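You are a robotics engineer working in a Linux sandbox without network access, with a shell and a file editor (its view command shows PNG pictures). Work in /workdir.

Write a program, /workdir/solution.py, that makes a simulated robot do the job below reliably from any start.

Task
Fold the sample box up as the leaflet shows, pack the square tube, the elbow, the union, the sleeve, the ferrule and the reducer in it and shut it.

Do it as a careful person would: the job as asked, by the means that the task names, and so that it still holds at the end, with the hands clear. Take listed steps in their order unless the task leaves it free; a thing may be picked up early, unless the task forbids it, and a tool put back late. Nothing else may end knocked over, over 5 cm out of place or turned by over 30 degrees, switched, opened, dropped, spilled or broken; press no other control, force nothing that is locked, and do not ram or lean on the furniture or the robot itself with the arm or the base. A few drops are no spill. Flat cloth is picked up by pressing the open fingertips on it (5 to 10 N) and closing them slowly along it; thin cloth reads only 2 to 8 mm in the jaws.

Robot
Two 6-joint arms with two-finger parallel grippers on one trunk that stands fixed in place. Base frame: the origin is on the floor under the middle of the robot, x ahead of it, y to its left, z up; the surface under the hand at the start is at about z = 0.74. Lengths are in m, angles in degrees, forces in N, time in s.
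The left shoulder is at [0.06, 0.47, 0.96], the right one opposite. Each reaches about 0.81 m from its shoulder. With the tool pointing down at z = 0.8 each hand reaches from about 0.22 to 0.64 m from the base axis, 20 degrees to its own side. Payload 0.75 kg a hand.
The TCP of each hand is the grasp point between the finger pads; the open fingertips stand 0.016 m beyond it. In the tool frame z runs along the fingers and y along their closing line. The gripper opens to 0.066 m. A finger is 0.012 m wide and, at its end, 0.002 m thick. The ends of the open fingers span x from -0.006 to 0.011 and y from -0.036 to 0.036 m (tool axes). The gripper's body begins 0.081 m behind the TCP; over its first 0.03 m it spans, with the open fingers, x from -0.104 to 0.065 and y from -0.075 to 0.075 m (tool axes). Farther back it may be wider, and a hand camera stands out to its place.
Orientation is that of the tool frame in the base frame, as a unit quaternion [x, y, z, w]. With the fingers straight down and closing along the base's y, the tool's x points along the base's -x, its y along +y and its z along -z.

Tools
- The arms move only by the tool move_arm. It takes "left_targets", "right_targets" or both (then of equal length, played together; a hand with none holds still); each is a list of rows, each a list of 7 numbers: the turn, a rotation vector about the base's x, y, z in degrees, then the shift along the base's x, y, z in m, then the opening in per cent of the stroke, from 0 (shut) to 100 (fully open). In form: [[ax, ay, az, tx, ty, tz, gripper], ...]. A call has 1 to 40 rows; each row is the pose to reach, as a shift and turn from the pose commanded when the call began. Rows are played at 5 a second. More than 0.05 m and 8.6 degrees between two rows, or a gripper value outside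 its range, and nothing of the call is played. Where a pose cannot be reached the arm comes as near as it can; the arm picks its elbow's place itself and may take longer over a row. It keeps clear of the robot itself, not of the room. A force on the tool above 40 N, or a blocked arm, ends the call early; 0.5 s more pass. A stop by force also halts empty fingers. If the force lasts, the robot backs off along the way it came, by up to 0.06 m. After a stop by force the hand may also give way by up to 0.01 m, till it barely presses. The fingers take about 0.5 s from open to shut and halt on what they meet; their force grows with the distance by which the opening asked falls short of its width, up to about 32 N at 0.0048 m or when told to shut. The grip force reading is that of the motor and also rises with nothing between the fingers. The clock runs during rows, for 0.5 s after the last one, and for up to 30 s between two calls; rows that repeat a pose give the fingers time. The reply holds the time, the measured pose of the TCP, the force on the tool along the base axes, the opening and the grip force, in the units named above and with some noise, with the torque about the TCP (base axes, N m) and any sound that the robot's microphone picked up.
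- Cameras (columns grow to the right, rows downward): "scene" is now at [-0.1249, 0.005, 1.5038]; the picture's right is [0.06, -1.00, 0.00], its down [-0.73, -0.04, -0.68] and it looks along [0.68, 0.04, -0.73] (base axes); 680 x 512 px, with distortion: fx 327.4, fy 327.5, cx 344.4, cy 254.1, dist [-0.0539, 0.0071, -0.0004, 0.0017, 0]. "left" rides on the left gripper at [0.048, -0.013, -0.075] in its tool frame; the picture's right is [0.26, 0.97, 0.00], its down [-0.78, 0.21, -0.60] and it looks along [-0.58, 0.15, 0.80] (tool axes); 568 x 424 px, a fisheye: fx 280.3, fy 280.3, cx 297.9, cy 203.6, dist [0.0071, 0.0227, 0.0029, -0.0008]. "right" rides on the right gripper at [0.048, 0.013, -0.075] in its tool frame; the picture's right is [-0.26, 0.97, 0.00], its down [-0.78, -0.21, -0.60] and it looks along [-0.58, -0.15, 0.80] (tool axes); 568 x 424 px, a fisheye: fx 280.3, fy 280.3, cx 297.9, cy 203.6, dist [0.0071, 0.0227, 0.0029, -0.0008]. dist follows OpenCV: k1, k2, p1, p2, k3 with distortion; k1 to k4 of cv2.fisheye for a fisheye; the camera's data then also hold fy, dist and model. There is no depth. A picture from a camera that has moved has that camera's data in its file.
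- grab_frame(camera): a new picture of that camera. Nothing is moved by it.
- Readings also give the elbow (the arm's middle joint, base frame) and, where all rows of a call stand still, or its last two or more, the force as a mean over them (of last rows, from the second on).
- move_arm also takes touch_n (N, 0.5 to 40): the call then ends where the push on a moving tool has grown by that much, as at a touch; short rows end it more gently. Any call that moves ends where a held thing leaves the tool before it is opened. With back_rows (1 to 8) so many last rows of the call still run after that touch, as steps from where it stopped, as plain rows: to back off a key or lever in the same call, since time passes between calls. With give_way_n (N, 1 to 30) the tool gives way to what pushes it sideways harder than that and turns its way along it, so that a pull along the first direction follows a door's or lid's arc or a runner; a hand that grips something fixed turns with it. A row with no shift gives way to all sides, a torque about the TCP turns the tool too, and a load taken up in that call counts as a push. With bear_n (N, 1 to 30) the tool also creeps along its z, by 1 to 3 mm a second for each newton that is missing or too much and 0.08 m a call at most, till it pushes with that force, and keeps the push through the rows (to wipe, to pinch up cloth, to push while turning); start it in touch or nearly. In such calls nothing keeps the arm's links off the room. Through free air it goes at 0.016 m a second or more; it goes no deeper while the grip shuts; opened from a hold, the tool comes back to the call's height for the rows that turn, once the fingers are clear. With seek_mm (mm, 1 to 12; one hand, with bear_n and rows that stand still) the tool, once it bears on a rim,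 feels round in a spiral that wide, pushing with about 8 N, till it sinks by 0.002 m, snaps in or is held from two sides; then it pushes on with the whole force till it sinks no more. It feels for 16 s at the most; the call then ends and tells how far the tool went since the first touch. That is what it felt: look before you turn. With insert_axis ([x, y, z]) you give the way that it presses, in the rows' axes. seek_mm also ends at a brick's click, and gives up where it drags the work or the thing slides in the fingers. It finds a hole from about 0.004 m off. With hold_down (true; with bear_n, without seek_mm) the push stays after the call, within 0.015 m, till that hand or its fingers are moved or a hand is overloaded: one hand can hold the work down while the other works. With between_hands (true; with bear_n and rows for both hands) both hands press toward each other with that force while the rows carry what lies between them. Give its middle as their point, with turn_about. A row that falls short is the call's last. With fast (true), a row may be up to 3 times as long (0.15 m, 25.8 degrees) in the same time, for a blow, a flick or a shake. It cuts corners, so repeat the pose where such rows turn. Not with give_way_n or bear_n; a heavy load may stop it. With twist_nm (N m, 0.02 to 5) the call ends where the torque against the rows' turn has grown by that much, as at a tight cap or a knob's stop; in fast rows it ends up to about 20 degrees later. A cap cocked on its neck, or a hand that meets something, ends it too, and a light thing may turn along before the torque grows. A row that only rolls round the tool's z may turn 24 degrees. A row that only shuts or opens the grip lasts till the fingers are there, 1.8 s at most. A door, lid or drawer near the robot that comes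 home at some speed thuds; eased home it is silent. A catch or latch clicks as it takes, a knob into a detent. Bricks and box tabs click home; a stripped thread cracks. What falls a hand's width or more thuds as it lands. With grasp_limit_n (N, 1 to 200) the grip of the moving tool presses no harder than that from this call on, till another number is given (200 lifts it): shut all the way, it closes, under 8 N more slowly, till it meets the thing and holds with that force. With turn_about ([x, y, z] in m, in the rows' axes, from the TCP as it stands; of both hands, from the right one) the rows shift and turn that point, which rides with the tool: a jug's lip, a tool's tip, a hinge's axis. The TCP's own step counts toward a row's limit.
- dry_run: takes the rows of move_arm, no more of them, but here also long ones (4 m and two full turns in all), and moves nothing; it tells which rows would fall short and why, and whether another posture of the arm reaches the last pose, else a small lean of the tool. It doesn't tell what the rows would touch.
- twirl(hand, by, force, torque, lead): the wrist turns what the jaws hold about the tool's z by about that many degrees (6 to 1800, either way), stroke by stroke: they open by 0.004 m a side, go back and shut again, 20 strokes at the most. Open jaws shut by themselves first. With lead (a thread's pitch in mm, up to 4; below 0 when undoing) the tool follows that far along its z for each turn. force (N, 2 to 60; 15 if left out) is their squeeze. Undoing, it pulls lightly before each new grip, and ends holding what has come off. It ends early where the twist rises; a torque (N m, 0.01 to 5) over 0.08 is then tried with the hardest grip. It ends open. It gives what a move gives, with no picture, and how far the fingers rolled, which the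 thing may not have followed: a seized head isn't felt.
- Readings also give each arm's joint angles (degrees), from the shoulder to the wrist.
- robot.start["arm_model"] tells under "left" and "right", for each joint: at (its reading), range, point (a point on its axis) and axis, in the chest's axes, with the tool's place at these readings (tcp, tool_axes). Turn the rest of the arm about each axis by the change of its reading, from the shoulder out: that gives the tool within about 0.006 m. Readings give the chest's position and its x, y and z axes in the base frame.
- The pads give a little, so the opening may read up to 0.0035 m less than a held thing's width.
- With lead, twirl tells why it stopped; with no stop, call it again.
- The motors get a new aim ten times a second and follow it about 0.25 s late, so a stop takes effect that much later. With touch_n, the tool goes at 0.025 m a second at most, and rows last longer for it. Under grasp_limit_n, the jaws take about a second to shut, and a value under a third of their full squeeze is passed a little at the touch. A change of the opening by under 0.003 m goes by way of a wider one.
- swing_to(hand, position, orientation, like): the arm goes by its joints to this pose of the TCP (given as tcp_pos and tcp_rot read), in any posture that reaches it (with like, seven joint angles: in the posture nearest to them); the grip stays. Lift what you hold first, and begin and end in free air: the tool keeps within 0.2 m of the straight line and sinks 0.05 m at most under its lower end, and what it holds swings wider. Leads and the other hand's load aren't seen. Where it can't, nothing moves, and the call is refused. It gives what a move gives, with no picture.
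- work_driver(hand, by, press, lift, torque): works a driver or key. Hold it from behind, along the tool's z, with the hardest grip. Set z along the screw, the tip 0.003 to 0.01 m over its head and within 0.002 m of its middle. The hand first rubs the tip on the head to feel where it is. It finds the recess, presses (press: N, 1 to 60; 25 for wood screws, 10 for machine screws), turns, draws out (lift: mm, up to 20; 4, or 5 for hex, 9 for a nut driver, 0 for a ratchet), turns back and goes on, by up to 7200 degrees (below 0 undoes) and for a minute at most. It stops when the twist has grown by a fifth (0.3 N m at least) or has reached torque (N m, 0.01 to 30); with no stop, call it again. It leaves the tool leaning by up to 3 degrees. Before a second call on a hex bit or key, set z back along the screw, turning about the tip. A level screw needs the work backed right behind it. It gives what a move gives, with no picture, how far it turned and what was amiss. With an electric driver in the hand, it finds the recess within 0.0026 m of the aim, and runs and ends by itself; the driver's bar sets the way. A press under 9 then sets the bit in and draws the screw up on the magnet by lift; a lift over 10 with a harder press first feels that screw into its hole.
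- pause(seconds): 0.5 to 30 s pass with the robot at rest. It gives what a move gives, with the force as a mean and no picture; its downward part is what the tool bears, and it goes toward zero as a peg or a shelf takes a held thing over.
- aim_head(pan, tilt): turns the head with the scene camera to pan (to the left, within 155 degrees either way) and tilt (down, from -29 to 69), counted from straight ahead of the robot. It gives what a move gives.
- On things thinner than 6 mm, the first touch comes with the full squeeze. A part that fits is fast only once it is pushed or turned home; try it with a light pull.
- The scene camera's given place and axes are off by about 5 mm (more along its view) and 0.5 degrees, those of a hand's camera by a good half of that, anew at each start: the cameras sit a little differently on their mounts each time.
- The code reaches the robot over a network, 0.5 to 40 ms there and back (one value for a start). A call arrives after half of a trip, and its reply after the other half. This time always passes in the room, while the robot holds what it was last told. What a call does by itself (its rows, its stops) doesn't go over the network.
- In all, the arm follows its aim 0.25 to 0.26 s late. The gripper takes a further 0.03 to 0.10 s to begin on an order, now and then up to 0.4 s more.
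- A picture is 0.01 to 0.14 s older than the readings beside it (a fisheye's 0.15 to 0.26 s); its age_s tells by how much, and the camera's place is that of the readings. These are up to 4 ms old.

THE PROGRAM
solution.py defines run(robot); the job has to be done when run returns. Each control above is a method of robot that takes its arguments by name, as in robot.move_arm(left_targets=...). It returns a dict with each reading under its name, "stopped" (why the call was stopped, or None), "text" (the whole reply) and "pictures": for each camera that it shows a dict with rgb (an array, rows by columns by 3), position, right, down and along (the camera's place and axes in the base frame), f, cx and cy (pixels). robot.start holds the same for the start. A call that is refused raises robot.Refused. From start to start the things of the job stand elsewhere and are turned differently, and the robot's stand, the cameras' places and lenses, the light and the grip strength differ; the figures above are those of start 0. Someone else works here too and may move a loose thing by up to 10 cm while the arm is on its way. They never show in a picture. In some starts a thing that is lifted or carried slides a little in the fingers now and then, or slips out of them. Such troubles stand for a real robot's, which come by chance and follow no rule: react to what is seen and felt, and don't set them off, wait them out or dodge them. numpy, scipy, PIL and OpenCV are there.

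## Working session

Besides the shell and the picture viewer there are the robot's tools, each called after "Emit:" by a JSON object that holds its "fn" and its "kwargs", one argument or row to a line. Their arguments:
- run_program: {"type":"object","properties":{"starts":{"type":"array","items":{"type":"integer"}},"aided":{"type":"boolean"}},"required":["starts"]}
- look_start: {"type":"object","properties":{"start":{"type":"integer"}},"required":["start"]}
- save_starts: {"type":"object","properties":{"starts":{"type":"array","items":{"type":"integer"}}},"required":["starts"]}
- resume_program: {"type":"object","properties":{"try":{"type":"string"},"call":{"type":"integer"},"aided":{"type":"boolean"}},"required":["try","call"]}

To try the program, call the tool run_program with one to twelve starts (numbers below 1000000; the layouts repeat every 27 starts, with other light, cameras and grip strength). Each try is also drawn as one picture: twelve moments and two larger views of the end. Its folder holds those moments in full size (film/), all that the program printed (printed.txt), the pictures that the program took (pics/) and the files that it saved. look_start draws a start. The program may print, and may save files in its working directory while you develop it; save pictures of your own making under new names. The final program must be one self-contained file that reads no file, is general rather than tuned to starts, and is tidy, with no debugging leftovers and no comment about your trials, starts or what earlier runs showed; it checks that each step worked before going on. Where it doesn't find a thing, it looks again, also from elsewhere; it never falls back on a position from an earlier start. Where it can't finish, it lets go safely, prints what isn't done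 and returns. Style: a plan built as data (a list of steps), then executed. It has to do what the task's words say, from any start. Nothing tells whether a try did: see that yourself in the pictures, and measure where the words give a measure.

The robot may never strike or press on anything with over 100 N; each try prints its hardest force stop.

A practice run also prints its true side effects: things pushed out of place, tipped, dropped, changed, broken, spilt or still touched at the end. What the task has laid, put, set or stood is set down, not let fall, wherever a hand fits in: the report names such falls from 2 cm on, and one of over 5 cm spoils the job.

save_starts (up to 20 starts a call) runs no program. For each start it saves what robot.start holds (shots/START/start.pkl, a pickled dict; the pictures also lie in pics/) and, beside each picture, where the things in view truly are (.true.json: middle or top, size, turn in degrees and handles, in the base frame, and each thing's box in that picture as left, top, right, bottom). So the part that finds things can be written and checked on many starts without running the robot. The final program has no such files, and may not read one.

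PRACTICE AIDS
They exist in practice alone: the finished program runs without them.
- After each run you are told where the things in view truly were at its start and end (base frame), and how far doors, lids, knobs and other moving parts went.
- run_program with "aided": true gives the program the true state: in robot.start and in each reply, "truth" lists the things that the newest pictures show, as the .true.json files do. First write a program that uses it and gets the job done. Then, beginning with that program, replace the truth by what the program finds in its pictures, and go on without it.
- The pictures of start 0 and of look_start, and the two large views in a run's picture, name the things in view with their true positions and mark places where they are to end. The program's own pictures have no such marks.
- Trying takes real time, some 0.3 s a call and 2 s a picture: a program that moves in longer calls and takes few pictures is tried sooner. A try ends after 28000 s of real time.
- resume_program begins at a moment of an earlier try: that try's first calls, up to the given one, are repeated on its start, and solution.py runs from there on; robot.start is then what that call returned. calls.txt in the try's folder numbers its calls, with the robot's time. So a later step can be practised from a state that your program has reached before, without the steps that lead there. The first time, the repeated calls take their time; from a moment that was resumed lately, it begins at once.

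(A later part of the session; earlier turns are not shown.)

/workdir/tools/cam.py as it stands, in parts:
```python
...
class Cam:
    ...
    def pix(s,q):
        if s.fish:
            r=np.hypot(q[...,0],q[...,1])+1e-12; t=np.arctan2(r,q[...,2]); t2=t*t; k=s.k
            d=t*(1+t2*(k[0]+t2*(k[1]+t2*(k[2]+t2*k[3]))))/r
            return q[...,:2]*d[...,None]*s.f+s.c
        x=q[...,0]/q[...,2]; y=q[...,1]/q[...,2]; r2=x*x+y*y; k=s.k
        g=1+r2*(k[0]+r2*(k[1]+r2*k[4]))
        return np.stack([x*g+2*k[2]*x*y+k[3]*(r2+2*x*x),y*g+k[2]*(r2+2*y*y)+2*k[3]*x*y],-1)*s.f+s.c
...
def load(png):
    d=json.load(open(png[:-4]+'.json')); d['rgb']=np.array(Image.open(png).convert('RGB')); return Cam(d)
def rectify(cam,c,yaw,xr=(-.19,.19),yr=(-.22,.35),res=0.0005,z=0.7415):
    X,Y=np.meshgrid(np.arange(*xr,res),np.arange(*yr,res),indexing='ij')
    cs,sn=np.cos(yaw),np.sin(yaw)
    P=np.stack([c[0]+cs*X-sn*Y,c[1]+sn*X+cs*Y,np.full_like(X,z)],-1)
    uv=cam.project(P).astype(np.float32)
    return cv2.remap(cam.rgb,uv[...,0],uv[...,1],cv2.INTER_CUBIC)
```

View /tmp/a.png

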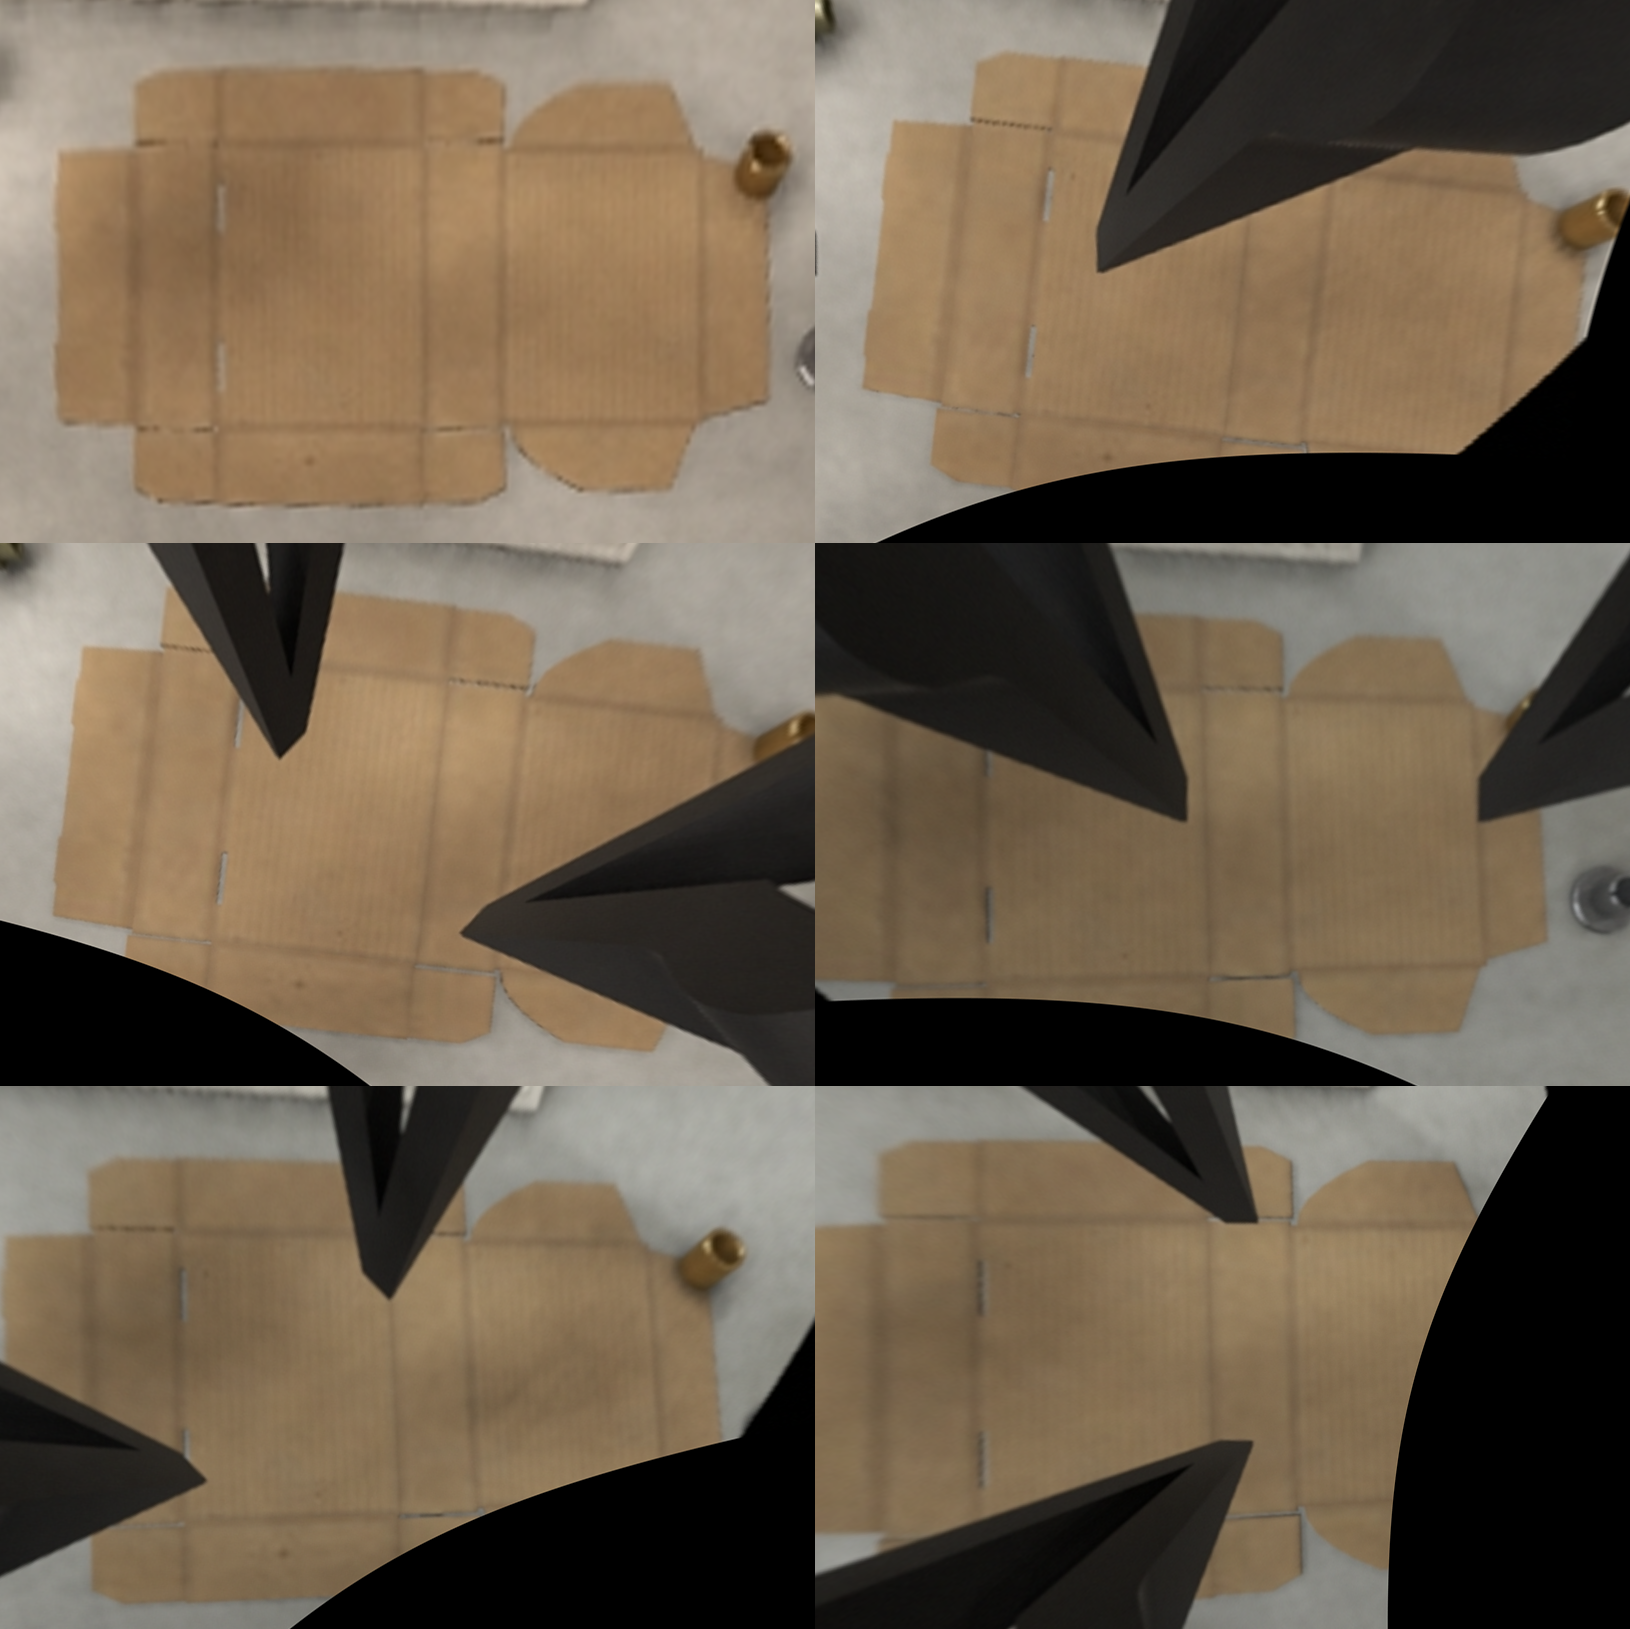

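```bash
cd /workdir; cat > tools/flat.py <<'E'
from cam import *
from scipy.ndimage import map_coordinates, gaussian_filter
HALF=[(0,-.1855),(.034,-.1855),(.036,-.1875),(.066,-.1875),(.068,-.1855),(.098,-.1855),(.098,-.1333),(.102,-.1305),(.1455,-.1305),(.1535,-.114),(.1535,-.0722),(.1555,-.0722),(.1555,.0722),(.1535,.0722),(.1535,.114),(.1455,.1297),(.102,.1297),(.0975,.133),(.112,.142),(.126,.158),(.1395,.186),(.1395,.252),(.0975,.267),(.093,.2705),(.082,.317),(0,.317)]
def samples(step=0.005):
    P=[];N=[];K=[]
    for sg in (1,-1):
        for a,b in zip(HALF[:-1],HALF[1:]):
            a=np.array(a);b=np.array(b);L=np.linalg.norm(b-a)
            if L<0.012: continue
            n=int(L/step); t=(np.arange(n)+.5)/n; d=(b-a)/L
            for p in a+np.outer(t,b-a): P.append([p[0]*sg,p[1],0.0008]);N.append([d[1]*sg,-d[0],0]);K.append(0)
    for y in (0.0746,0.1285,0.2705):
        for x in np.arange(-.085,.086,step): P.append([x,y,0.0015]);N.append([0,1,0]);K.append(1)
    for sg in (1,-1):
        for y in np.arange(-.06,.061,step): P.append([sg*.101,y,0.0015]);N.append([1,0,0]);K.append(1)
        for y in np.arange(.145,.26,step): P.append([sg*.0975,y,0.0015]);N.append([1,0,0]);K.append(1)
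        for x in np.arange(.108,.15,step):
            for y in (-.0722,.0722): P.append([sg*x,y,0.0015]);N.append([0,1,0]);K.append(1)
    return np.array(P),np.array(N),np.array(K)
def feats(rgb):
    a=rgb.astype(np.float32)+4
    ch=np.log(a[...,0]/a[...,2]); lum=np.log(a.mean(2))
    return gaussian_filter(ch,0.8),gaussian_filter(lum,0.8)
def fit(cam,R,t,sched=(40,30,20,12,8,5,3,3),ret=False):
    # R,t: box->camera
    P,N,K=samples(); ch,lum=feats(cam.rgb); H,W=ch.shape
    dark=cv2.dilate((lum<np.log(62)).astype(np.uint8),np.ones((5,5),np.uint8))
    for rng in sched:
        q=P@R.T+t; uv=cam.pix(q); T=np.cross([0,0,1],N)
        tv=cam.pix(q+1e-4*T@R.T)-uv; nv=cam.pix(q+1e-4*N@R.T)-uv
        n=np.c_[tv[:,1],-tv[:,0]]; n/=np.linalg.norm(n,axis=1,keepdims=True); n*=np.sign((n*nv).sum(1))[:,None]
        s=np.arange(-rng-4,rng+4.01,.5); g=uv[:,None]+n[:,None]*s[None,:,None]
        get=lambda im,cv=0:map_coordinates(im,[g[...,1],g[...,0]],order=1,cval=cv)
        c=get(ch);l=get(lum);d=get(dark.astype(np.float32),1)>0
        e=np.where(K[:,None]==0,(c[:,6:-10]-c[:,10:-6]),4*(0.5*(l[:,:-16]+l[:,16:])-l[:,8:-8])*(rng<=8))
        e[d[:,:-16]|d[:,16:]|d[:,8:-8]]=0
        i=np.clip(e.argmax(1),1,e.shape[1]-2); r=np.arange(len(i)); a,b,cc=e[r,i-1],e[r,i],e[r,i+1]
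        off=s[8:-8][i]+.25*np.clip((a-cc)/(a-2*b+cc-1e-9),-1,1)
        ok=(b>0.12)&(q[:,2]>0.02)
        tgt=uv+n*off[:,None]
        for it in range(6):
            q=P@R.T+t; uv=cam.pix(q); res=((tgt-uv)*n).sum(1); J=[]
            for k in range(6):
                dq=np.cross(np.eye(3)[k],q) if k<3 else np.eye(3)[k-3]+0*q
                J.append(((cam.pix(q+1e-5*dq)-uv)*n).sum(1)/1e-5)
            J=np.array(J).T; w=ok/(1+(res/(0.2*rng+.1))**2)*np.where(K==1,.3,1)
            x=np.linalg.solve(J.T@(J*w[:,None])+np.diag([300]*3+[3e4]*3)*(rng/10),J.T@(w*res))
            dR=Rot.from_rotvec(x[:3]).as_matrix(); R=dR@R; t=dR@t+x[3:]
    inl=ok&(abs(res)<1.5)
    return R,t,inl.sum(),ok.sum(),np.sqrt((res[inl]**2).mean())
def boxpose(truth):
    d={t['name']:t for t in truth}
    return d
E
python3 - <<'E'
import sys,pickle; sys.path.insert(0,'/workdir/tools')
from flat import *
np.set_printoptions(precision=1,suppress=True,linewidth=200)
out={}
for run,c0,yaw in (('005_start7',[0.4422,0.0098,0.74],179.8),('005_start24',[0.380,-0.0568,0.74],0.85)):
    L=pickle.load(open(f'/workdir/runs/{run}/log.pkl','rb'))['log']
    Rb=Rot.from_euler('z',yaw,degrees=True).as_matrix(); acc=[]
    for e in L:
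        c=Cam(e['r']['pictures'][e['h']])
        R,t,n,m,rms=fit(c,c.R.T@Rb,c.R.T@(np.array(c0)-c.p),sched=(60,60,40,40,30,20,12,8,5,3,3) if c.fish else (12,8,5,3,3))
        Rc=Rb@R.T; pc=np.array(c0)-Rc@t
        if c.fish:
            h=e['h']; p=np.array(e['s'][h+'_tcp_pos']); Rt=Rot.from_quat(e['s'][h+'_tcp_rot']).as_matrix()
            dR=Rc@c.R.T; ptrue=pc+dR@(p-c.p)
            print(h[0],n,m,round(rms,2),'cmd',e['cmd'][0]*1000,'rd-cmd',(p-e['cmd'][0])*1000,'true-rd',(ptrue-p)*1000,'rot(tool)',Rt.T@Rot.from_matrix(dR).as_rotvec(degrees=True))
            e['true']=(ptrue,dR@Rt); e['n']=n; e['m']=m
        else: print('scene',n,m,rms,(pc-c.p)*1000,Rot.from_matrix(Rc@c.R.T).as_rotvec(degrees=True))
        c.p=pc;c.R=Rc
        if c.fish and n>0.8*m and n>100:
            im=rectify(c,c0,np.radians(yaw),res=0.00035).astype(np.float32); bad=cv2.dilate((im.mean(2)<65).astype(np.uint8),np.ones((25,25)))>0
            acc.append((im,~bad))
    out[run]=L
    A=sum(i*m[...,None] for i,m in acc)/(sum(m for i,m in acc)[...,None]+1e-6); A=A.astype(np.uint8).copy()
    for sg in (1,-1):
        for x,y in HALF: cv2.circle(A,(int((y+.22)/.00035),int((x*sg+.19)/.00035)),2,(0,0,255),-1)
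    Image.fromarray(A).save(f'/tmp/{run}.png')
pickle.dump(out,open('/tmp/cal.pkl','wb'))
E
```

```text
scene 519 537 0.36547328499910076 [-0.9 -4.   5.6] [ 0.4 -0.3  0.2]
l 287 294 0.45 cmd [360. 100. 950.] rd-cmd [0.5 4.9 2.6] true-rd [-5.1 -2.5  4.2] rot(tool) [ 0.2 -0.3 -6.6]
l 299 345 0.51 cmd [360.   0. 920.] rd-cmd [-1.7  3.2  1.8] true-rd [-5.4  0.1  2.6] rot(tool) [-0.1 -0.4 -6.4]
l 330 358 0.47 cmd [450. 120. 900.] rd-cmd [ -3.4   3.9 -15.9] true-rd [-1.4  1.8  5. ] rot(tool) [-0.1 -0.3 -6.5]
l 344 371 0.39 cmd [450. 200. 900.] rd-cmd [ -5.6   2.9 -11.6] true-rd [-1.   2.3  6.1] rot(tool) [-0.  -0.2 -6.6]
l 310 355 0.51 cmd [450. 200. 820.] rd-cmd [-3.4 -1.7  8.2] true-rd [-1.   4.6  4.5] rot(tool) [-0.5 -0.2 -6.6]
l 336 394 0.46 cmd [350. 200. 820.] rd-cmd [-3.4  4.5 -2.2] true-rd [-1.4  4.5  3.8] rot(tool) [-0.5 -0.1 -7. ]
l 242 262 0.51 cmd [300. 150. 820.] rd-cmd [-2.7  4.7  3.4] true-rd [-4.3  0.6  3.9] rot(tool) [-0.1 -0.1 -6.7]
l 324 334 0.53 cmd [300.  50. 820.] rd-cmd [-2.9  4.9  5.4] true-rd [-4.7  1.3  2.4] rot(tool) [-0.1 -0.2 -6.7]
l 227 236 0.61 cmd [300.  50. 820.] rd-cmd [-2.4  4.2  4.1] true-rd [-4.9 -2.3  1.2] rot(tool) [-0.2 -0.3 -6.6]
l 166 176 0.56 cmd [300. 150. 820.] rd-cmd [-5.3  2.  -6.9] true-rd [-5.5 -3.2  4.5] rot(tool) [-0.4  0.  -6.8]
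l 203 219 0.57 cmd [420. 100. 820.] rd-cmd [-2.5  0.9  5.9] true-rd [-5.3  0.7  3.7] rot(tool) [-0.4 -0.5 -6.6]
l 265 313 0.42 cmd [500. 150. 820.] rd-cmd [-5.   0.2  1.9] true-rd [-0.7  4.5  4.2] rot(tool) [-0.3 -0.3 -6.6]
l 234 276 0.54 cmd [500.  50. 820.] rd-cmd [-1.6  4.1 -1.7] true-rd [-3.   4.5  1.4] rot(tool) [-0.3 -0.4 -6.6]
l 199 256 0.7 cmd [400. -50. 820.] rd-cmd [-2.3  6.8  2.3] true-rd [ 9.2  4.6 -1.5] rot(tool) [ 2.2 -0.2 -5.4]
l 241 258 0.51 cmd [300. 150. 820.] rd-cmd [-0.6  0.2 -6.3] true-rd [-3.9  0.3  2.9] rot(tool) [-0.2 -0.3 -6.8]
l 203 209 0.47 cmd [300. 250. 880.] rd-cmd [ 1.1 -1.7 -1.3] true-rd [-5.   0.7  8.6] rot(tool) [-0.  -0.  -6.6]
l 251 262 0.56 cmd [300. 150. 820.] rd-cmd [-1.3  4.2  5.7] true-rd [-4.4  1.2  4.6] rot(tool) [-0.2 -0.1 -6.8]
r 294 336 0.47 cmd [ 360. -100.  950.] rd-cmd [-1.3 -2.8  1.9] true-rd [ 3.1 -4.2 -3.3] rot(tool) [ 3.8 -2.3  1.7]
r 332 358 0.55 cmd [360.  -0. 920.] rd-cmd [-1.4 -4.6 -1.1] true-rd [ 2.  -5.  -4.2] rot(tool) [4.4 0.5 2.4]
r 208 274 0.57 cmd [ 450. -120.  900.] rd-cmd [ -2.2  -1.  -16.7] true-rd [-2.2 -5.6 -2.8] rot(tool) [1.6 3.4 2.7]
r 263 347 0.59 cmd [ 450. -200.  900.] rd-cmd [ -4.   -1.  -12.6] true-rd [ 2.1 -7.7 -2.5] rot(tool) [0.8 3.1 1.2]
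r 194 280 0.57 cmd [ 450. -200.  820.] rd-cmd [-2.8 -1.1  5.9] true-rd [-1.7 -6.1 -6. ] rot(tool) [-1.3  2.4  0.3]
r 245 310 0.8 cmd [ 350. -200.  820.] rd-cmd [-4.1 -5.9 -4.1] true-rd [ 1.8 -9.  -2.9] rot(tool) [-2.1  2.4 -0.5]
r 274 314 0.56 cmd [ 300. -150.  820.] rd-cmd [-1.  -4.8  3.7] true-rd [ 7.1 -6.6 -1.4] rot(tool) [ 2.4  1.5 -0.5]
r 272 279 0.47 cmd [300. -50. 820.] rd-cmd [-1.5 -7.1  3.1] true-rd [ 3.1 -7.5 -3.6] rot(tool) [3.4 0.8 0. ]
r 329 344 0.59 cmd [300. -50. 820.] rd-cmd [-1.5 -3.9  3.5] true-rd [ 6.  -5.5 -2.5] rot(tool) [ 3.  -2.6  0.2]
r 200 245 0.71 cmd [ 300. -150.  820.] rd-cmd [-2.4 -5.3 -4.3] true-rd [ 6.3 -7.9 -0.7] rot(tool) [ 2.5 -1.9 -0.7]
r 225 240 0.46 cmd [ 420. -100.  820.] rd-cmd [-3.5 -4.1 -0.1] true-rd [ 0.1 -5.6 -2.3] rot(tool) [3.1 1.5 0.4]
r 206 242 0.66 cmd [ 500. -150.  820.] rd-cmd [-2.8 -2.   1.8] true-rd [-5.7 -5.3 -3.9] rot(tool) [0.2 3.1 1.8]
r 129 148 0.56 cmd [500. -50. 820.] rd-cmd [ 1.  -0.3  1.8] true-rd [-8.4 -2.8 -4.5] rot(tool) [1.2 2.6 0.2]
r 131 142 0.36 cmd [400.  50. 820.] rd-cmd [ 0.5 -5.1 -2.3] true-rd [-1.5 -6.  -8.2] rot(tool) [ 1.2  1.8 -0.9]
r 270 313 0.55 cmd [ 300. -150.  820.] rd-cmd [-0.6  1.5 -5.3] true-rd [ 7.1 -6.3 -1.8] rot(tool) [ 2.5  1.5 -0.5]
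r 313 333 0.49 cmd [ 300. -250.  880.] rd-cmd [ 0.8 -0.2  0.6] true-rd [ 2.6 -5.7 -0.8] rot(tool) [3.  1.5 0.7]
r 276 313 0.57 cmd [ 300. -150.  820.] rd-cmd [-3.9 -3.4  4.6] true-rd [ 7.3 -6.9 -1.6] rot(tool) [ 2.5  1.5 -0.5]
scene 461 465 0.393012879644488 [-0.2  0.2 -0.5] [ 0.2 -0.2  0.4]
l 252 282 0.51 cmd [360. 100. 950.] rd-cmd [-0.7  2.4  2.6] true-rd [ 2.3  1.6 -4.2] rot(tool) [-0.6  1.2  2.3]
l 289 323 0.63 cmd [360.   0. 920.] rd-cmd [0.6 2.7 0.8] true-rd [ 0.3  1.8 -5. ] rot(tool) [-0.1  0.6  2.5]
l 195 262 0.64 cmd [450. 120. 900.] rd-cmd [ -2.8   0.9 -17.4] true-rd [-5.5  0.8 -8.5] rot(tool) [-0.3 -0.7  1.6]
l 318 341 0.47 cmd [450. 200. 900.] rd-cmd [ -2.9   0.2 -12. ] true-rd [-0.6  1.  -2.9] rot(tool) [ 0.6 -0.2  2.3]
l 195 277 0.68 cmd [450. 200. 820.] rd-cmd [-0.2 -1.7  7.5] true-rd [-6.2  2.2 -2.9] rot(tool) [-0.8 -0.6  1.3]
l 309 343 0.39 cmd [350. 200. 820.] rd-cmd [-2.8  2.7 -6. ] true-rd [-0.1  0.  -2.7] rot(tool) [ 0.3 -0.3  1.7]
l 273 302 0.44 cmd [300. 150. 820.] rd-cmd [-2.7  4.6 -0.9] true-rd [ 2.2  2.2 -3.7] rot(tool) [0.  1.  1.8]
l 220 242 0.5 cmd [300.  50. 820.] rd-cmd [-0.9  4.1  2.9] true-rd [ 2.2  2.2 -4.1] rot(tool) [-0.3  1.1  1.6]
l 186 228 0.61 cmd [300.  50. 820.] rd-cmd [-0.7  3.5  3. ] true-rd [13.4  3.9 -0.5] rot(tool) [-0.4  3.1  1.5]
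l 149 203 0.58 cmd [300. 150. 820.] rd-cmd [-3.8  3.5 -6.2] true-rd [ 3.   6.  -4.6] rot(tool) [-0.6  0.8  2.4]
l 217 230 0.74 cmd [420. 100. 820.] rd-cmd [-4.1  1.3  1.7] true-rd [-0.8  1.  -3.3] rot(tool) [-0.7  0.6  1.9]
l 162 209 0.62 cmd [500. 150. 820.] rd-cmd [-4.2  1.1  2. ] true-rd [-6.6  4.7  2.1] rot(tool) [-0.3  0.1  0.9]
l 93 98 0.45 cmd [500.  50. 820.] rd-cmd [-0.4  2.1 -0.6] true-rd [ 5.1 -1.4 -5.4] rot(tool) [ 0.4 -0.2  2.1]
l 133 147 0.58 cmd [400. -50. 820.] rd-cmd [-1.8  4.8  0.1] true-rd [ 6.6  3.6 -5.4] rot(tool) [0.7 0.5 2.3]
l 276 307 0.45 cmd [300. 150. 820.] rd-cmd [-2.  -0.1 -6.2] true-rd [ 2.5  2.3 -3.8] rot(tool) [0.  1.  1.7]
l 284 317 0.44 cmd [300. 250. 880.] rd-cmd [ 0.3 -1.  -1.2] true-rd [-0.1  1.7 -4.8] rot(tool) [0.2 0.6 2. ]
l 272 307 0.44 cmd [300. 150. 820.] rd-cmd [-2.2  3.7  4.9] true-rd [ 2.3  2.  -3.8] rot(tool) [0.  1.1 1.7]
r 227 234 0.5 cmd [ 360. -100.  950.] rd-cmd [-2.3 -4.4  2.3] true-rd [-3.7  5.6  3.9] rot(tool) [ 2.  -3.2  2.1]
r 279 333 0.63 cmd [360.  -0. 920.] rd-cmd [-1.4 -4.3 -0.4] true-rd [-1.9  3.2  4.5] rot(tool) [ 2.8 -0.6  2.4]
r 265 308 0.53 cmd [ 450. -120.  900.] rd-cmd [ -3.4  -3.  -17.9] true-rd [-3.6  0.4  5. ] rot(tool) [2.2 2.5 2. ]
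r 320 361 0.51 cmd [ 450. -200.  900.] rd-cmd [ -2.9  -1.  -12.6] true-rd [-3.   0.8  6.2] rot(tool) [1.7 2.9 1.7]
r 135 211 0.73 cmd [ 450. -200.  820.] rd-cmd [-1.3  1.   6.7] true-rd [-5.1  1.2 25.3] rot(tool) [-4.5  5.8  3.1]
r 286 354 0.5 cmd [ 350. -200.  820.] rd-cmd [-3.5 -4.  -6.2] true-rd [-8.1 -1.4  2.4] rot(tool) [-0.   2.1  0. ]
r 252 265 0.57 cmd [ 300. -150.  820.] rd-cmd [-3.3 -6.4  0.7] true-rd [-6.9  4.7  3.8] rot(tool) [ 1.9 -0.4 -0.2]
r 261 281 0.62 cmd [300. -50. 820.] rd-cmd [-2.1 -5.4  2.8] true-rd [-6.8  4.   4.4] rot(tool) [ 1.9 -0.9  0.1]
r 177 189 0.6 cmd [300. -50. 820.] rd-cmd [-2.2 -4.6  2.2] true-rd [-3.8  8.7  4.1] rot(tool) [ 0.8 -2.9  0.7]
r 119 133 0.45 cmd [ 300. -150.  820.] rd-cmd [-4.4 -4.1 -7.7] true-rd [-3.1 11.4  6.1] rot(tool) [ 1.2 -2.2  0.2]
r 133 140 0.56 cmd [ 420. -100.  820.] rd-cmd [-4.5 -3.7  1.4] true-rd [-5.3  5.9  4. ] rot(tool) [2.6 0.3 0.8]
r 183 228 0.4 cmd [ 500. -150.  820.] rd-cmd [-4.8 -2.4  1.2] true-rd [-5.8  1.1  0.6] rot(tool) [0.8 2.5 0.7]
r 129 129 0.4 cmd [500. -50. 820.] rd-cmd [-1.  -3.3  0.7] true-rd [-10.4   4.9  -1.2] rot(tool) [ 0.2  0.9 -0.1]
r 187 226 0.48 cmd [400.  50. 820.] rd-cmd [-3.3 -7.6 -2.2] true-rd [-10.1   2.6   1.6] rot(tool) [ 0.   0.3 -0.3]
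r 247 264 0.54 cmd [ 300. -150.  820.] rd-cmd [-4.1 -3.7 -6.3] true-rd [-6.9  4.7  3.7] rot(tool) [ 1.9 -0.4 -0.2]
r 233 248 0.58 cmd [ 300. -250.  880.] rd-cmd [-2.6 -1.2 -1.4] true-rd [-3.4  3.4  5.5] rot(tool) [3.1 0.2 0.5]
r 255 268 0.58 cmd [ 300. -150.  820.] rd-cmd [-4.  -6.8  3.1] true-rd [-6.8  4.2  3.9] rot(tool) [ 1.9 -0.4 -0.2]
```

View /tmp/005_start7.png

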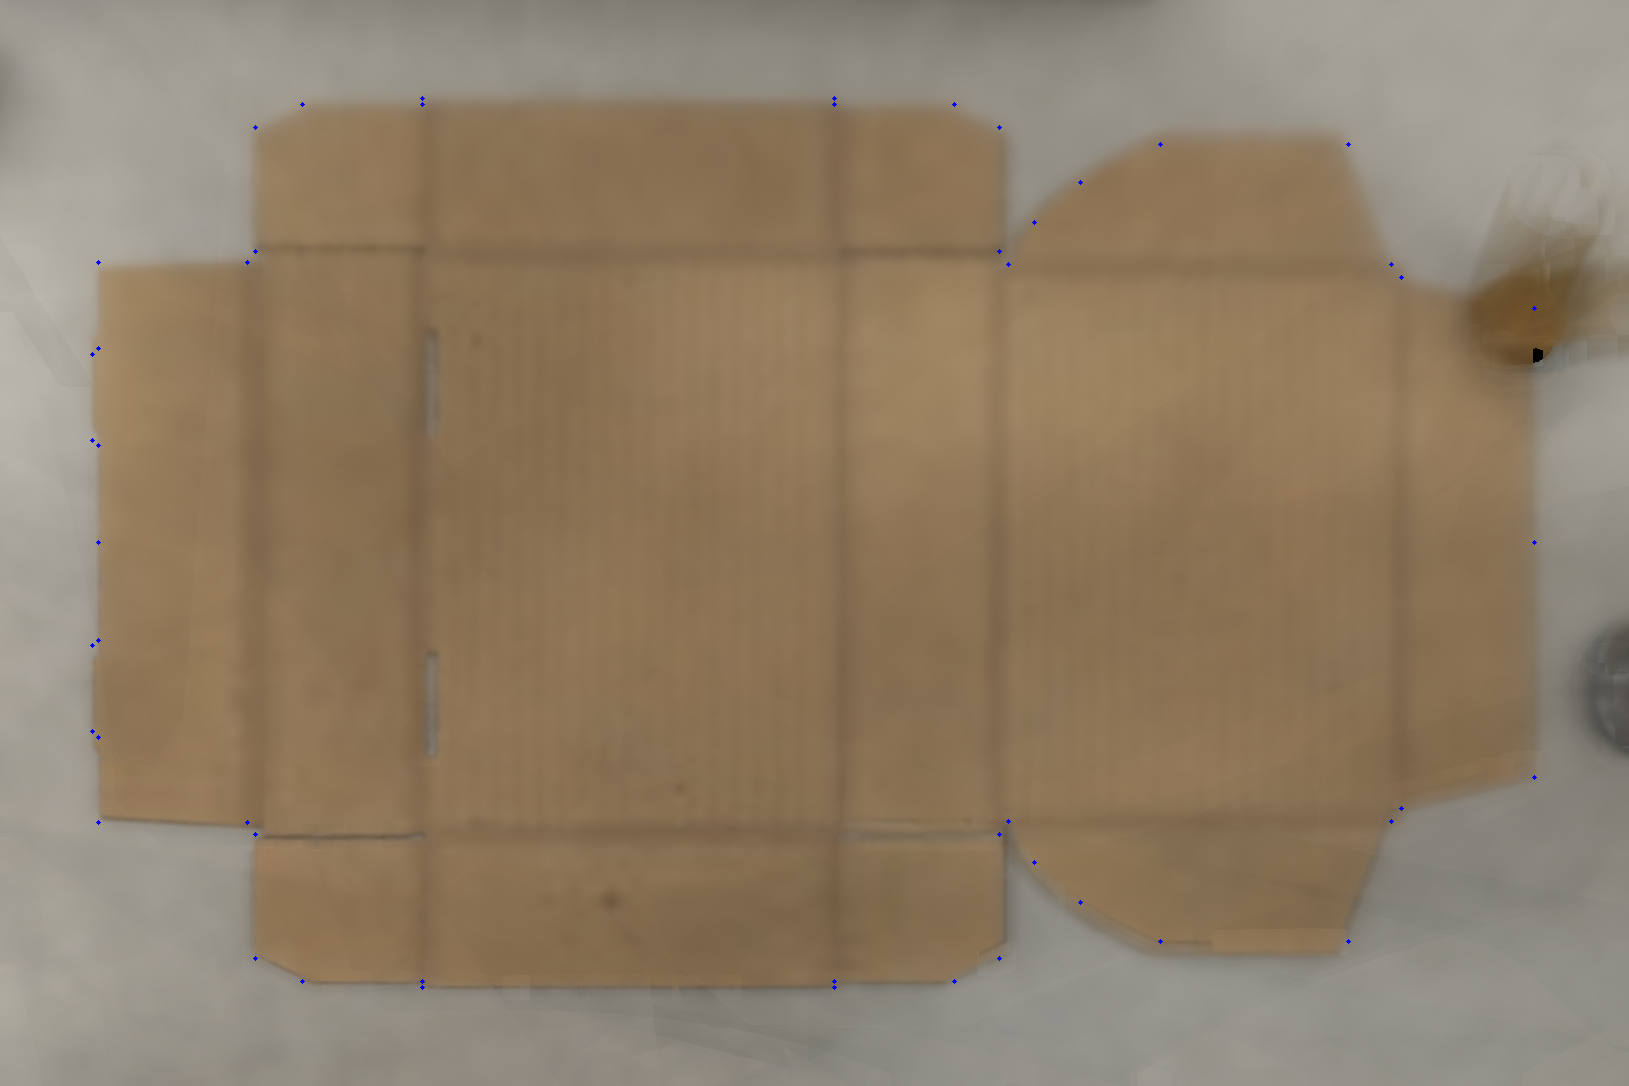

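```bash
cd /workdir; cat > tools/ba.py <<'E'
import sys,pickle; sys.path.insert(0,'/workdir/tools')
import flat
from flat import *
np.set_printoptions(precision=4,suppress=True,linewidth=200)
flat.HALF=HALF=[(0,-.1855),(.034,-.1855),(.038,-.1875),(.072,-.1875),(.076,-.1855),(.096,-.1855),(.099,-.1333),(.102,-.1305),(.1445,-.1305),(.1535,-.111),(.1535,-.0722),(.1555,-.0722),(.1555,.0722),(.1535,.0722),(.1535,.112),(.1435,.1315),(.102,.1315),(.0975,.1335),(.113,.140),(.129,.157),(.143,.185),(.143,.249),(.0975,.266),(.093,.2705),(.082,.317),(0,.317)]
out=pickle.load(open('/tmp/cal.pkl','rb'))
RUNS=(('005_start7',[0.4422,0.0098,0.74],179.8),('005_start24',[0.380,-0.0568,0.74],0.85))
acc=np.zeros((2,1,1,1))
ims=[]
for run,c0,yaw in RUNS:
    Rb=Rot.from_euler('z',yaw,degrees=True).as_matrix()
    for e in out[run]:
        c=Cam(e['r']['pictures'][e['h']])
        if not c.fish: continue
        p=np.array(e['s'][e['h']+'_tcp_pos']); Rt=Rot.from_quat(e['s'][e['h']+'_tcp_rot']).as_matrix()
        dR=e['true'][1]@Rt.T; Rc=dR@c.R; pc=e['true'][0]-dR@(p-c.p)
        R,t,n,m,rms=fit(c,Rc.T@Rb,Rc.T@(np.array(c0)-pc),sched=(20,12,12,8,8,5,5,3,3))
        Rc=Rb@R.T; pc=np.array(c0)-Rc@t
        e['cam']=(pc,Rc); e['n']=n; e['m']=m
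        print(n,m,round(rms,2),end='; ')
        c.p=pc;c.R=Rc
        if n>0.9*m and n>150:
            res=.0002
            im=rectify(c,c0,np.radians(yaw),res=res,xr=(-.17,.17),yr=(-.2,.33),z=0.7412).astype(np.float32); bad=cv2.dilate((im.mean(2)<65).astype(np.uint8),np.ones((35,35)))>0
            X,Y=np.meshgrid(np.arange(-.17,.17,res),np.arange(-.2,.33,res),indexing='ij')
            q=Rb.T@(pc-c0); d=np.sqrt((X-q[0])**2+(Y-q[1])**2+q[2]**2)
            w=(~bad)*(q[2]/d**2)**6
            ims.append((im*w[...,None]).astype(np.float32) if not ims else None)
            if len(ims)==1: A=im*w[...,None];Wt=w
            else: A=A+im*w[...,None];Wt=Wt+w
pickle.dump(out,open('/tmp/cal2.pkl','wb'))
A=A+A[::-1];Wt=Wt+Wt[::-1]
A=(A/(Wt[...,None]+1e-9)).astype(np.uint8)[850:].copy()
for x,y in HALF: cv2.circle(A,(int((y+.2)/res),int(x/res)),2,(0,0,255),-1)
A=np.vstack([A[100:,:1350],A[100:,1300:2650]])
Image.fromarray(A).save('/tmp/a.png')
E
python3 tools/ba.py
```

```text
287 291 0.42; 354 358 0.47; 350 356 0.38; 365 367 0.33; 322 353 0.38; 366 394 0.4; 243 258 0.39; 329 332 0.42; 234 244 0.49; 165 172 0.5; 221 229 0.48; 290 313 0.42; 275 278 0.49; 261 279 0.47; 245 257 0.39; 202 206 0.33; 249 258 0.41; 347 349 0.42; 351 356 0.44; 281 297 0.49; 350 357 0.6; 260 295 0.54; 302 323 0.56; 327 357 0.56; 281 294 0.47; 344 366 0.48; 241 263 0.63; 229 238 0.49; 243 258 0.49; 157 161 0.52; 134 140 0.29; 328 356 0.58; 339 340 0.44; 330 360 0.58; 274 279 0.55; 304 322 0.63; 250 289 0.7; 341 355 0.5; 282 304 0.51; 329 341 0.49; 288 309 0.46; 213 238 0.48; 210 262 0.58; 183 211 0.46; 222 246 0.64; 213 235 0.55; 90 97 0.45; 129 143 0.49; 291 311 0.48; 315 317 0.4; 288 313 0.47; 230 232 0.46; 309 332 0.6; 283 309 0.53; 345 357 0.47; 134 204 0.54; 320 353 0.4; 256 263 0.39; 273 277 0.45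; 177 188 0.55; 119 127 0.52; 135 148 0.6; 214 231 0.53; 127 127 0.41; 211 230 0.56; 254 261 0.39; 230 244 0.41; 257 265 0.42; 
```

View /tmp/a.png

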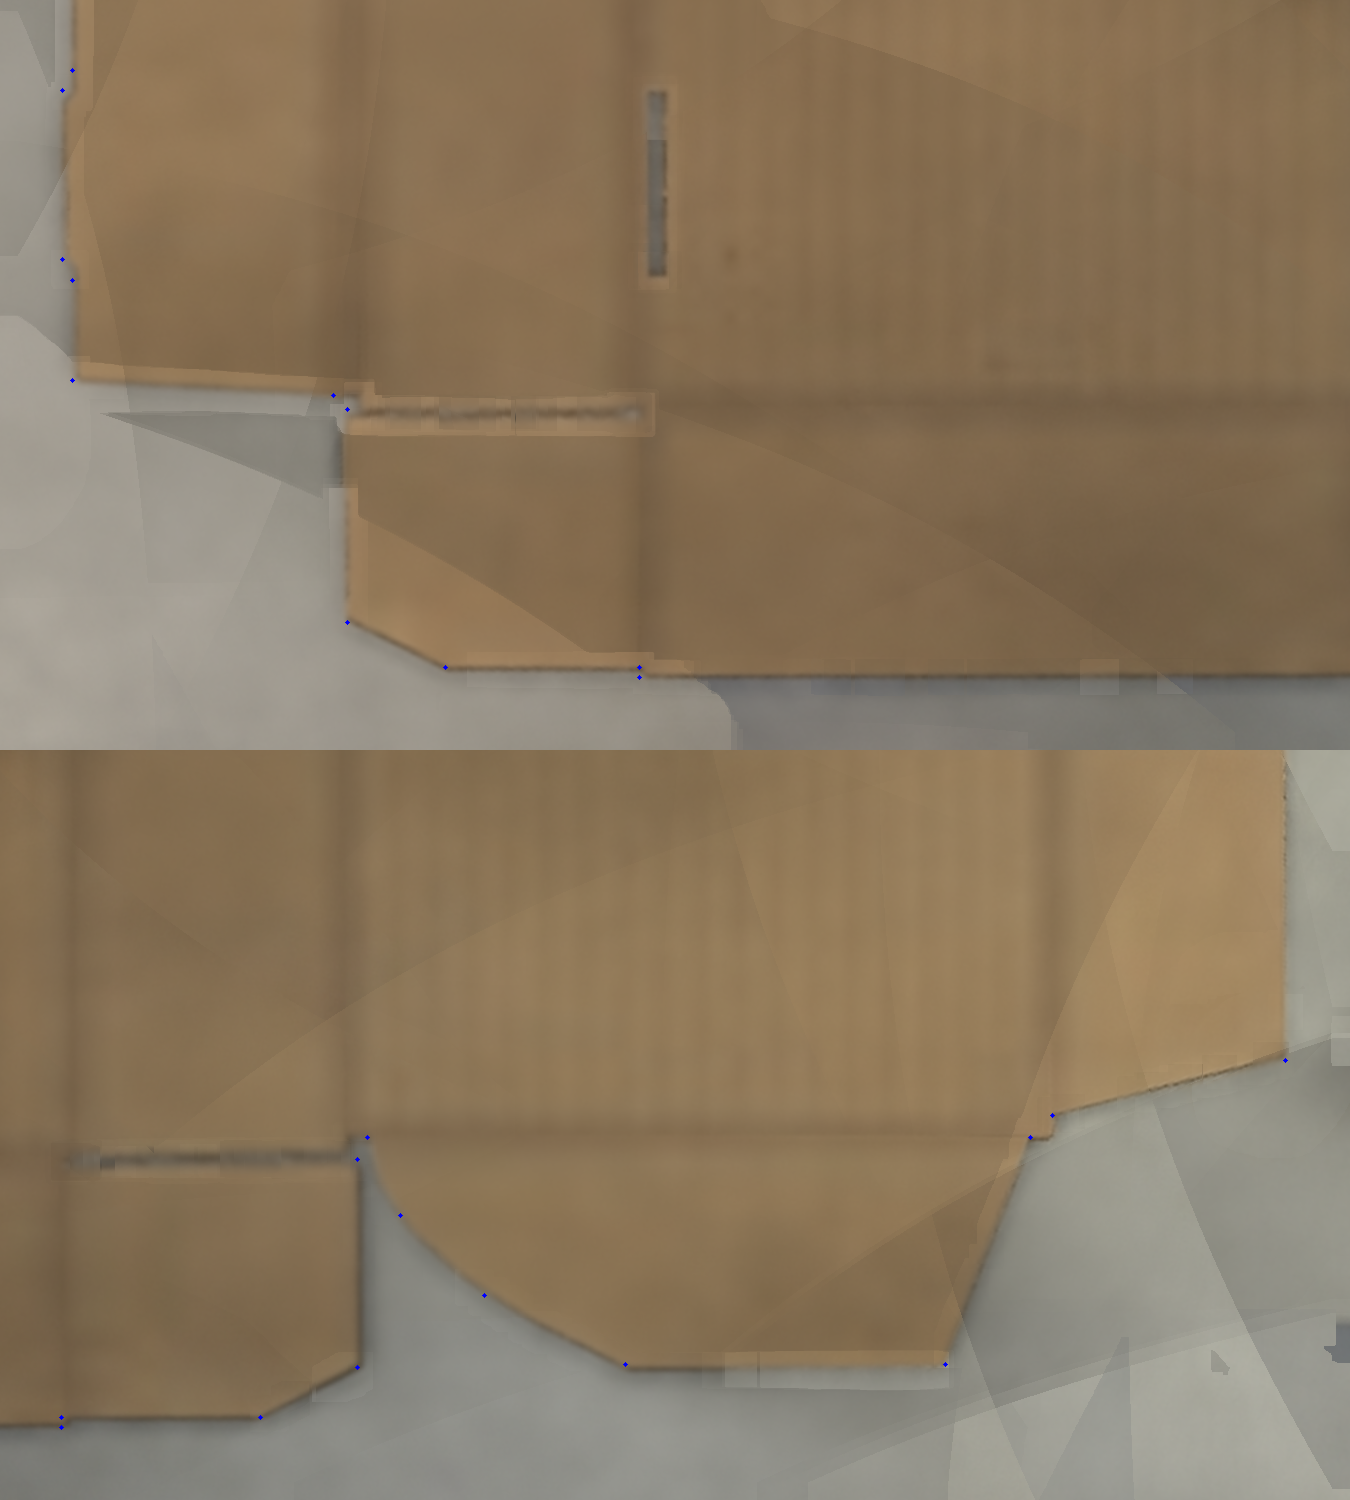

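```bash
cd /workdir; cat > tools/kin.py <<'E'
import numpy as np
from scipy.spatial.transform import Rotation as Rot
IDX=[0,1,3,4,5,6]
class Chain:
    def __init__(s,start,h):
        m=start['arm_model'][h]; c=np.array(start['chest position'])
        s.at=np.radians(np.array(m['at'])[IDX]); s.pt=np.array(m['point'])[IDX]+c; ax=np.array(m['axis'])[IDX]; s.ax=ax/np.linalg.norm(ax,axis=1,keepdims=True)
        s.p=np.array(m['tcp'])+c; s.R=Rot.from_matrix(np.array(m['tool_axes']).T).as_matrix(); s.lim=np.radians(np.array(m['range'])[IDX])
    def fk(s,q,full=False):
        R=np.eye(3);t=np.zeros(3);A=[];P=[]
        Rs=Rot.from_rotvec(s.ax*(q-s.at)[:,None]).as_matrix()
        for i in range(6):
            A.append(R@s.ax[i]);P.append(R@s.pt[i]+t)
            t=t+R@(s.pt[i]-Rs[i]@s.pt[i]);R=R@Rs[i]
        if full: return R@s.p+t,R@s.R,np.array(A),np.array(P)
        return R@s.p+t,R@s.R
    def jac(s,q):
        p,R,A,P=s.fk(q,True); return p,R,np.vstack([np.cross(A,p-P).T,A.T])
    def ik(s,p,R,q,n=30):
        q=q.copy()
        for _ in range(n):
            p0,R0,J=s.jac(q); e=np.r_[p-p0,Rot.from_matrix(R@R0.T).as_rotvec()*.2]; J[3:]*=.2
            if np.linalg.norm(e)<1e-5: break
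            d=J.T@np.linalg.solve(J@J.T+1e-5*np.eye(6),e); q=np.clip(q+d*min(1,.4/abs(d).max()),*s.lim.T)
        return q,np.linalg.norm(e)
E
python3 - <<'E'
import sys,pickle; sys.path.insert(0,'/workdir/tools')
from cam import *; from kin import *
from scipy.optimize import least_squares
np.set_printoptions(precision=1,suppress=True,linewidth=200)
out=pickle.load(open('/tmp/cal2.pkl','rb'))
for run,L in out.items():
    st=pickle.load(open(f'/workdir/runs/{run}/log.pkl','rb'))['start']
    for h in ('left','right'):
        ch=Chain(st,h); E=[e for e in L if e['h']==h and e['n']>0.85*e['m']]
        D=[]
        for e in E:
            c=Cam(e['r']['pictures'][h]); q=np.radians(np.array(e['s'][h+'_joint angles'])[IDX])
            p=np.array(e['s'][h+'_tcp_pos']); Rt=Rot.from_quat(e['s'][h+'_tcp_rot']).as_matrix()
            D.append((q,p,Rt,Rt.T@(c.p-p),Rt.T@c.R,e['cam']))
        print('fk err',np.abs([ch.fk(d[0])[0]-d[1] for d in D]).max(0)*1000, 'mount',np.mean([d[3] for d in D],0)*1000,np.std([d[3] for d in D],0)*1000)
        print(np.round(Rot.from_matrix(np.mean([d[4] for d in D],0)).as_quat(),4).tolist())
        def res(x):
            r=[]
            for q,p,Rt,mp,mR,(pc,Rc) in D:
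                p0,R0,A,P=ch.fk(q,True)
                lev=np.cross(A,p0-P)[:,2]
                dq=x[:6].copy(); dq[1]+=x[15]*(lev[1]+.4); dq[2]+=x[16]*(lev[2]+.3); dq[4]+=x[17]*lev[4]
                p1,R1=ch.fk(q+dq); pt=p+p1-p0; R=R1@R0.T@Rt
                pp=pt+R@(mp+x[6:9]); RR=R@Rot.from_rotvec(x[9:12]).as_matrix()@mR
                Z=Rot.from_rotvec([0,0,x[14]]).as_matrix(); c0=np.array([.4,0,0])
                pc2=Z@(pc-c0)+c0+[x[12],x[13],0]
                # error of a point 0.15 ahead of the camera
                r+=list((pp+RR[:,2]*.15-pc2-(Z@Rc)[:,2]*.15)*1000)+list(Rot.from_matrix(RR@(Z@Rc).T).as_rotvec(degrees=True)*2)
            return np.r_[r,x[:6]/.1,x[6:9]/.004,x[9:12]/.005,x[12:14]/.0005,x[14]/.003,x[15:]/G]
        for G in (1e-5,.1):
            o=least_squares(res,np.zeros(18),x_scale=.01,loss='soft_l1'); x=o.x; r=res(x)[:len(D)*6].reshape(-1,6)
            print(run,h,'dq',np.degrees(x[:6]),'mount',x[6:9]*1000,np.degrees(x[9:12]),'g',np.degrees(x[15:]),'rms',r.std(0),'max',abs(r).max(0))
E
```

```text
fk err [0.6 0.5 0.9] mount [ 47.8 -12.7 -74.7] [0.2 0.2 0.1]
[-0.2495, -0.1916, 0.5784, 0.7527]
005_start7 left dq [-0.1  0.1 -0.1  0.4 -0.2  6.3] mount [ 3.8 -1.3 -4.9] [-0.3 -0.1 -0. ] g [-0. -0.  0.] rms [0.5 0.3 0.8 0.3 0.2 0.3] max [1.7 0.6 1.3 0.6 0.6 0.8]
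005_start7 left dq [-0.1 -0.   0.1  0.4 -0.3  6.3] mount [ 3.7 -1.4 -4.5] [-0.3 -0.1 -0. ] g [-0.4 -0.2  0.6] rms [0.5 0.4 0.7 0.3 0.3 0.3] max [1.6 0.7 1.2 0.8 0.7 0.8]
fk err [0.6 0.4 0.6] mount [ 47.6  12.7 -74.2] [0.1 0.4 0.2]
[-0.1916, -0.249, 0.7517, 0.5799]
005_start7 right dq [ 0.2  0.7 -0.3 -2.9  1.4  2.8] mount [-1.   1.8 -1.8] [ 0.6 -0.3  0. ] g [ 0. -0. -0.] rms [0.9 1.1 0.8 0.3 0.7 0.4] max [1.9 2.3 1.8 1.  1.8 0.8]
005_start7 right dq [ 0.2  0.7 -0.3 -2.9  1.4  2.7] mount [-1.   1.6 -1.4] [ 0.6 -0.3  0. ] g [ 0.5 -0.9 -2.3] rms [1.  1.2 0.8 0.4 0.7 0.4] max [2.  2.6 1.5 1.1 1.8 0.8]
fk err [0.4 0.4 0.5] mount [ 48.2 -13.2 -74.8] [0.2 0.2 0.2]
[-0.2494, -0.1916, 0.5787, 0.7525]
005_start24 left dq [-0.7  0.   0.1  1.   0.7 -3.1] mount [-2.  -0.9  3.7] [-0.3  0.1  0. ] g [-0. -0. -0.] rms [0.7 0.5 0.6 0.2 0.5 0.6] max [1.4 0.9 1.6 0.6 1.2 1.8]
005_start24 left dq [-0.8 -0.1  0.2  1.   0.7 -3.1] mount [-2.1 -1.   4.4] [-0.3  0.1  0. ] g [-0.3  0.  -1.4] rms [0.7 0.5 0.5 0.3 0.4 0.6] max [1.3 0.9 1.6 0.8 1.1 1.8]
fk err [0.6 0.3 0.6] mount [ 48.5  12.  -74.3] [0.5 0.2 0.2]
[-0.1916, -0.2492, 0.752, 0.5794]
005_start24 right dq [ 1.4  0.5 -0.5 -3.3  0.1  3.8] mount [ 1.8  3.4 -6. ] [ 0.  -0.1  0. ] g [ 0.  0. -0.] rms [1.1 0.7 0.6 0.3 0.4 0.4] max [2.6 2.2 1.3 0.9 1.  1.3]
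005_start24 right dq [ 1.4  0.4 -0.6 -3.2  0.2  3.7] mount [ 1.8  3.4 -5.9] [ 0.  -0.1  0. ] g [-0.6  2.2 -1.9] rms [0.9 0.8 0.6 0.3 0.4 0.4] max [2.1 2.6 1.2 0.8 0.9 1.3]
```

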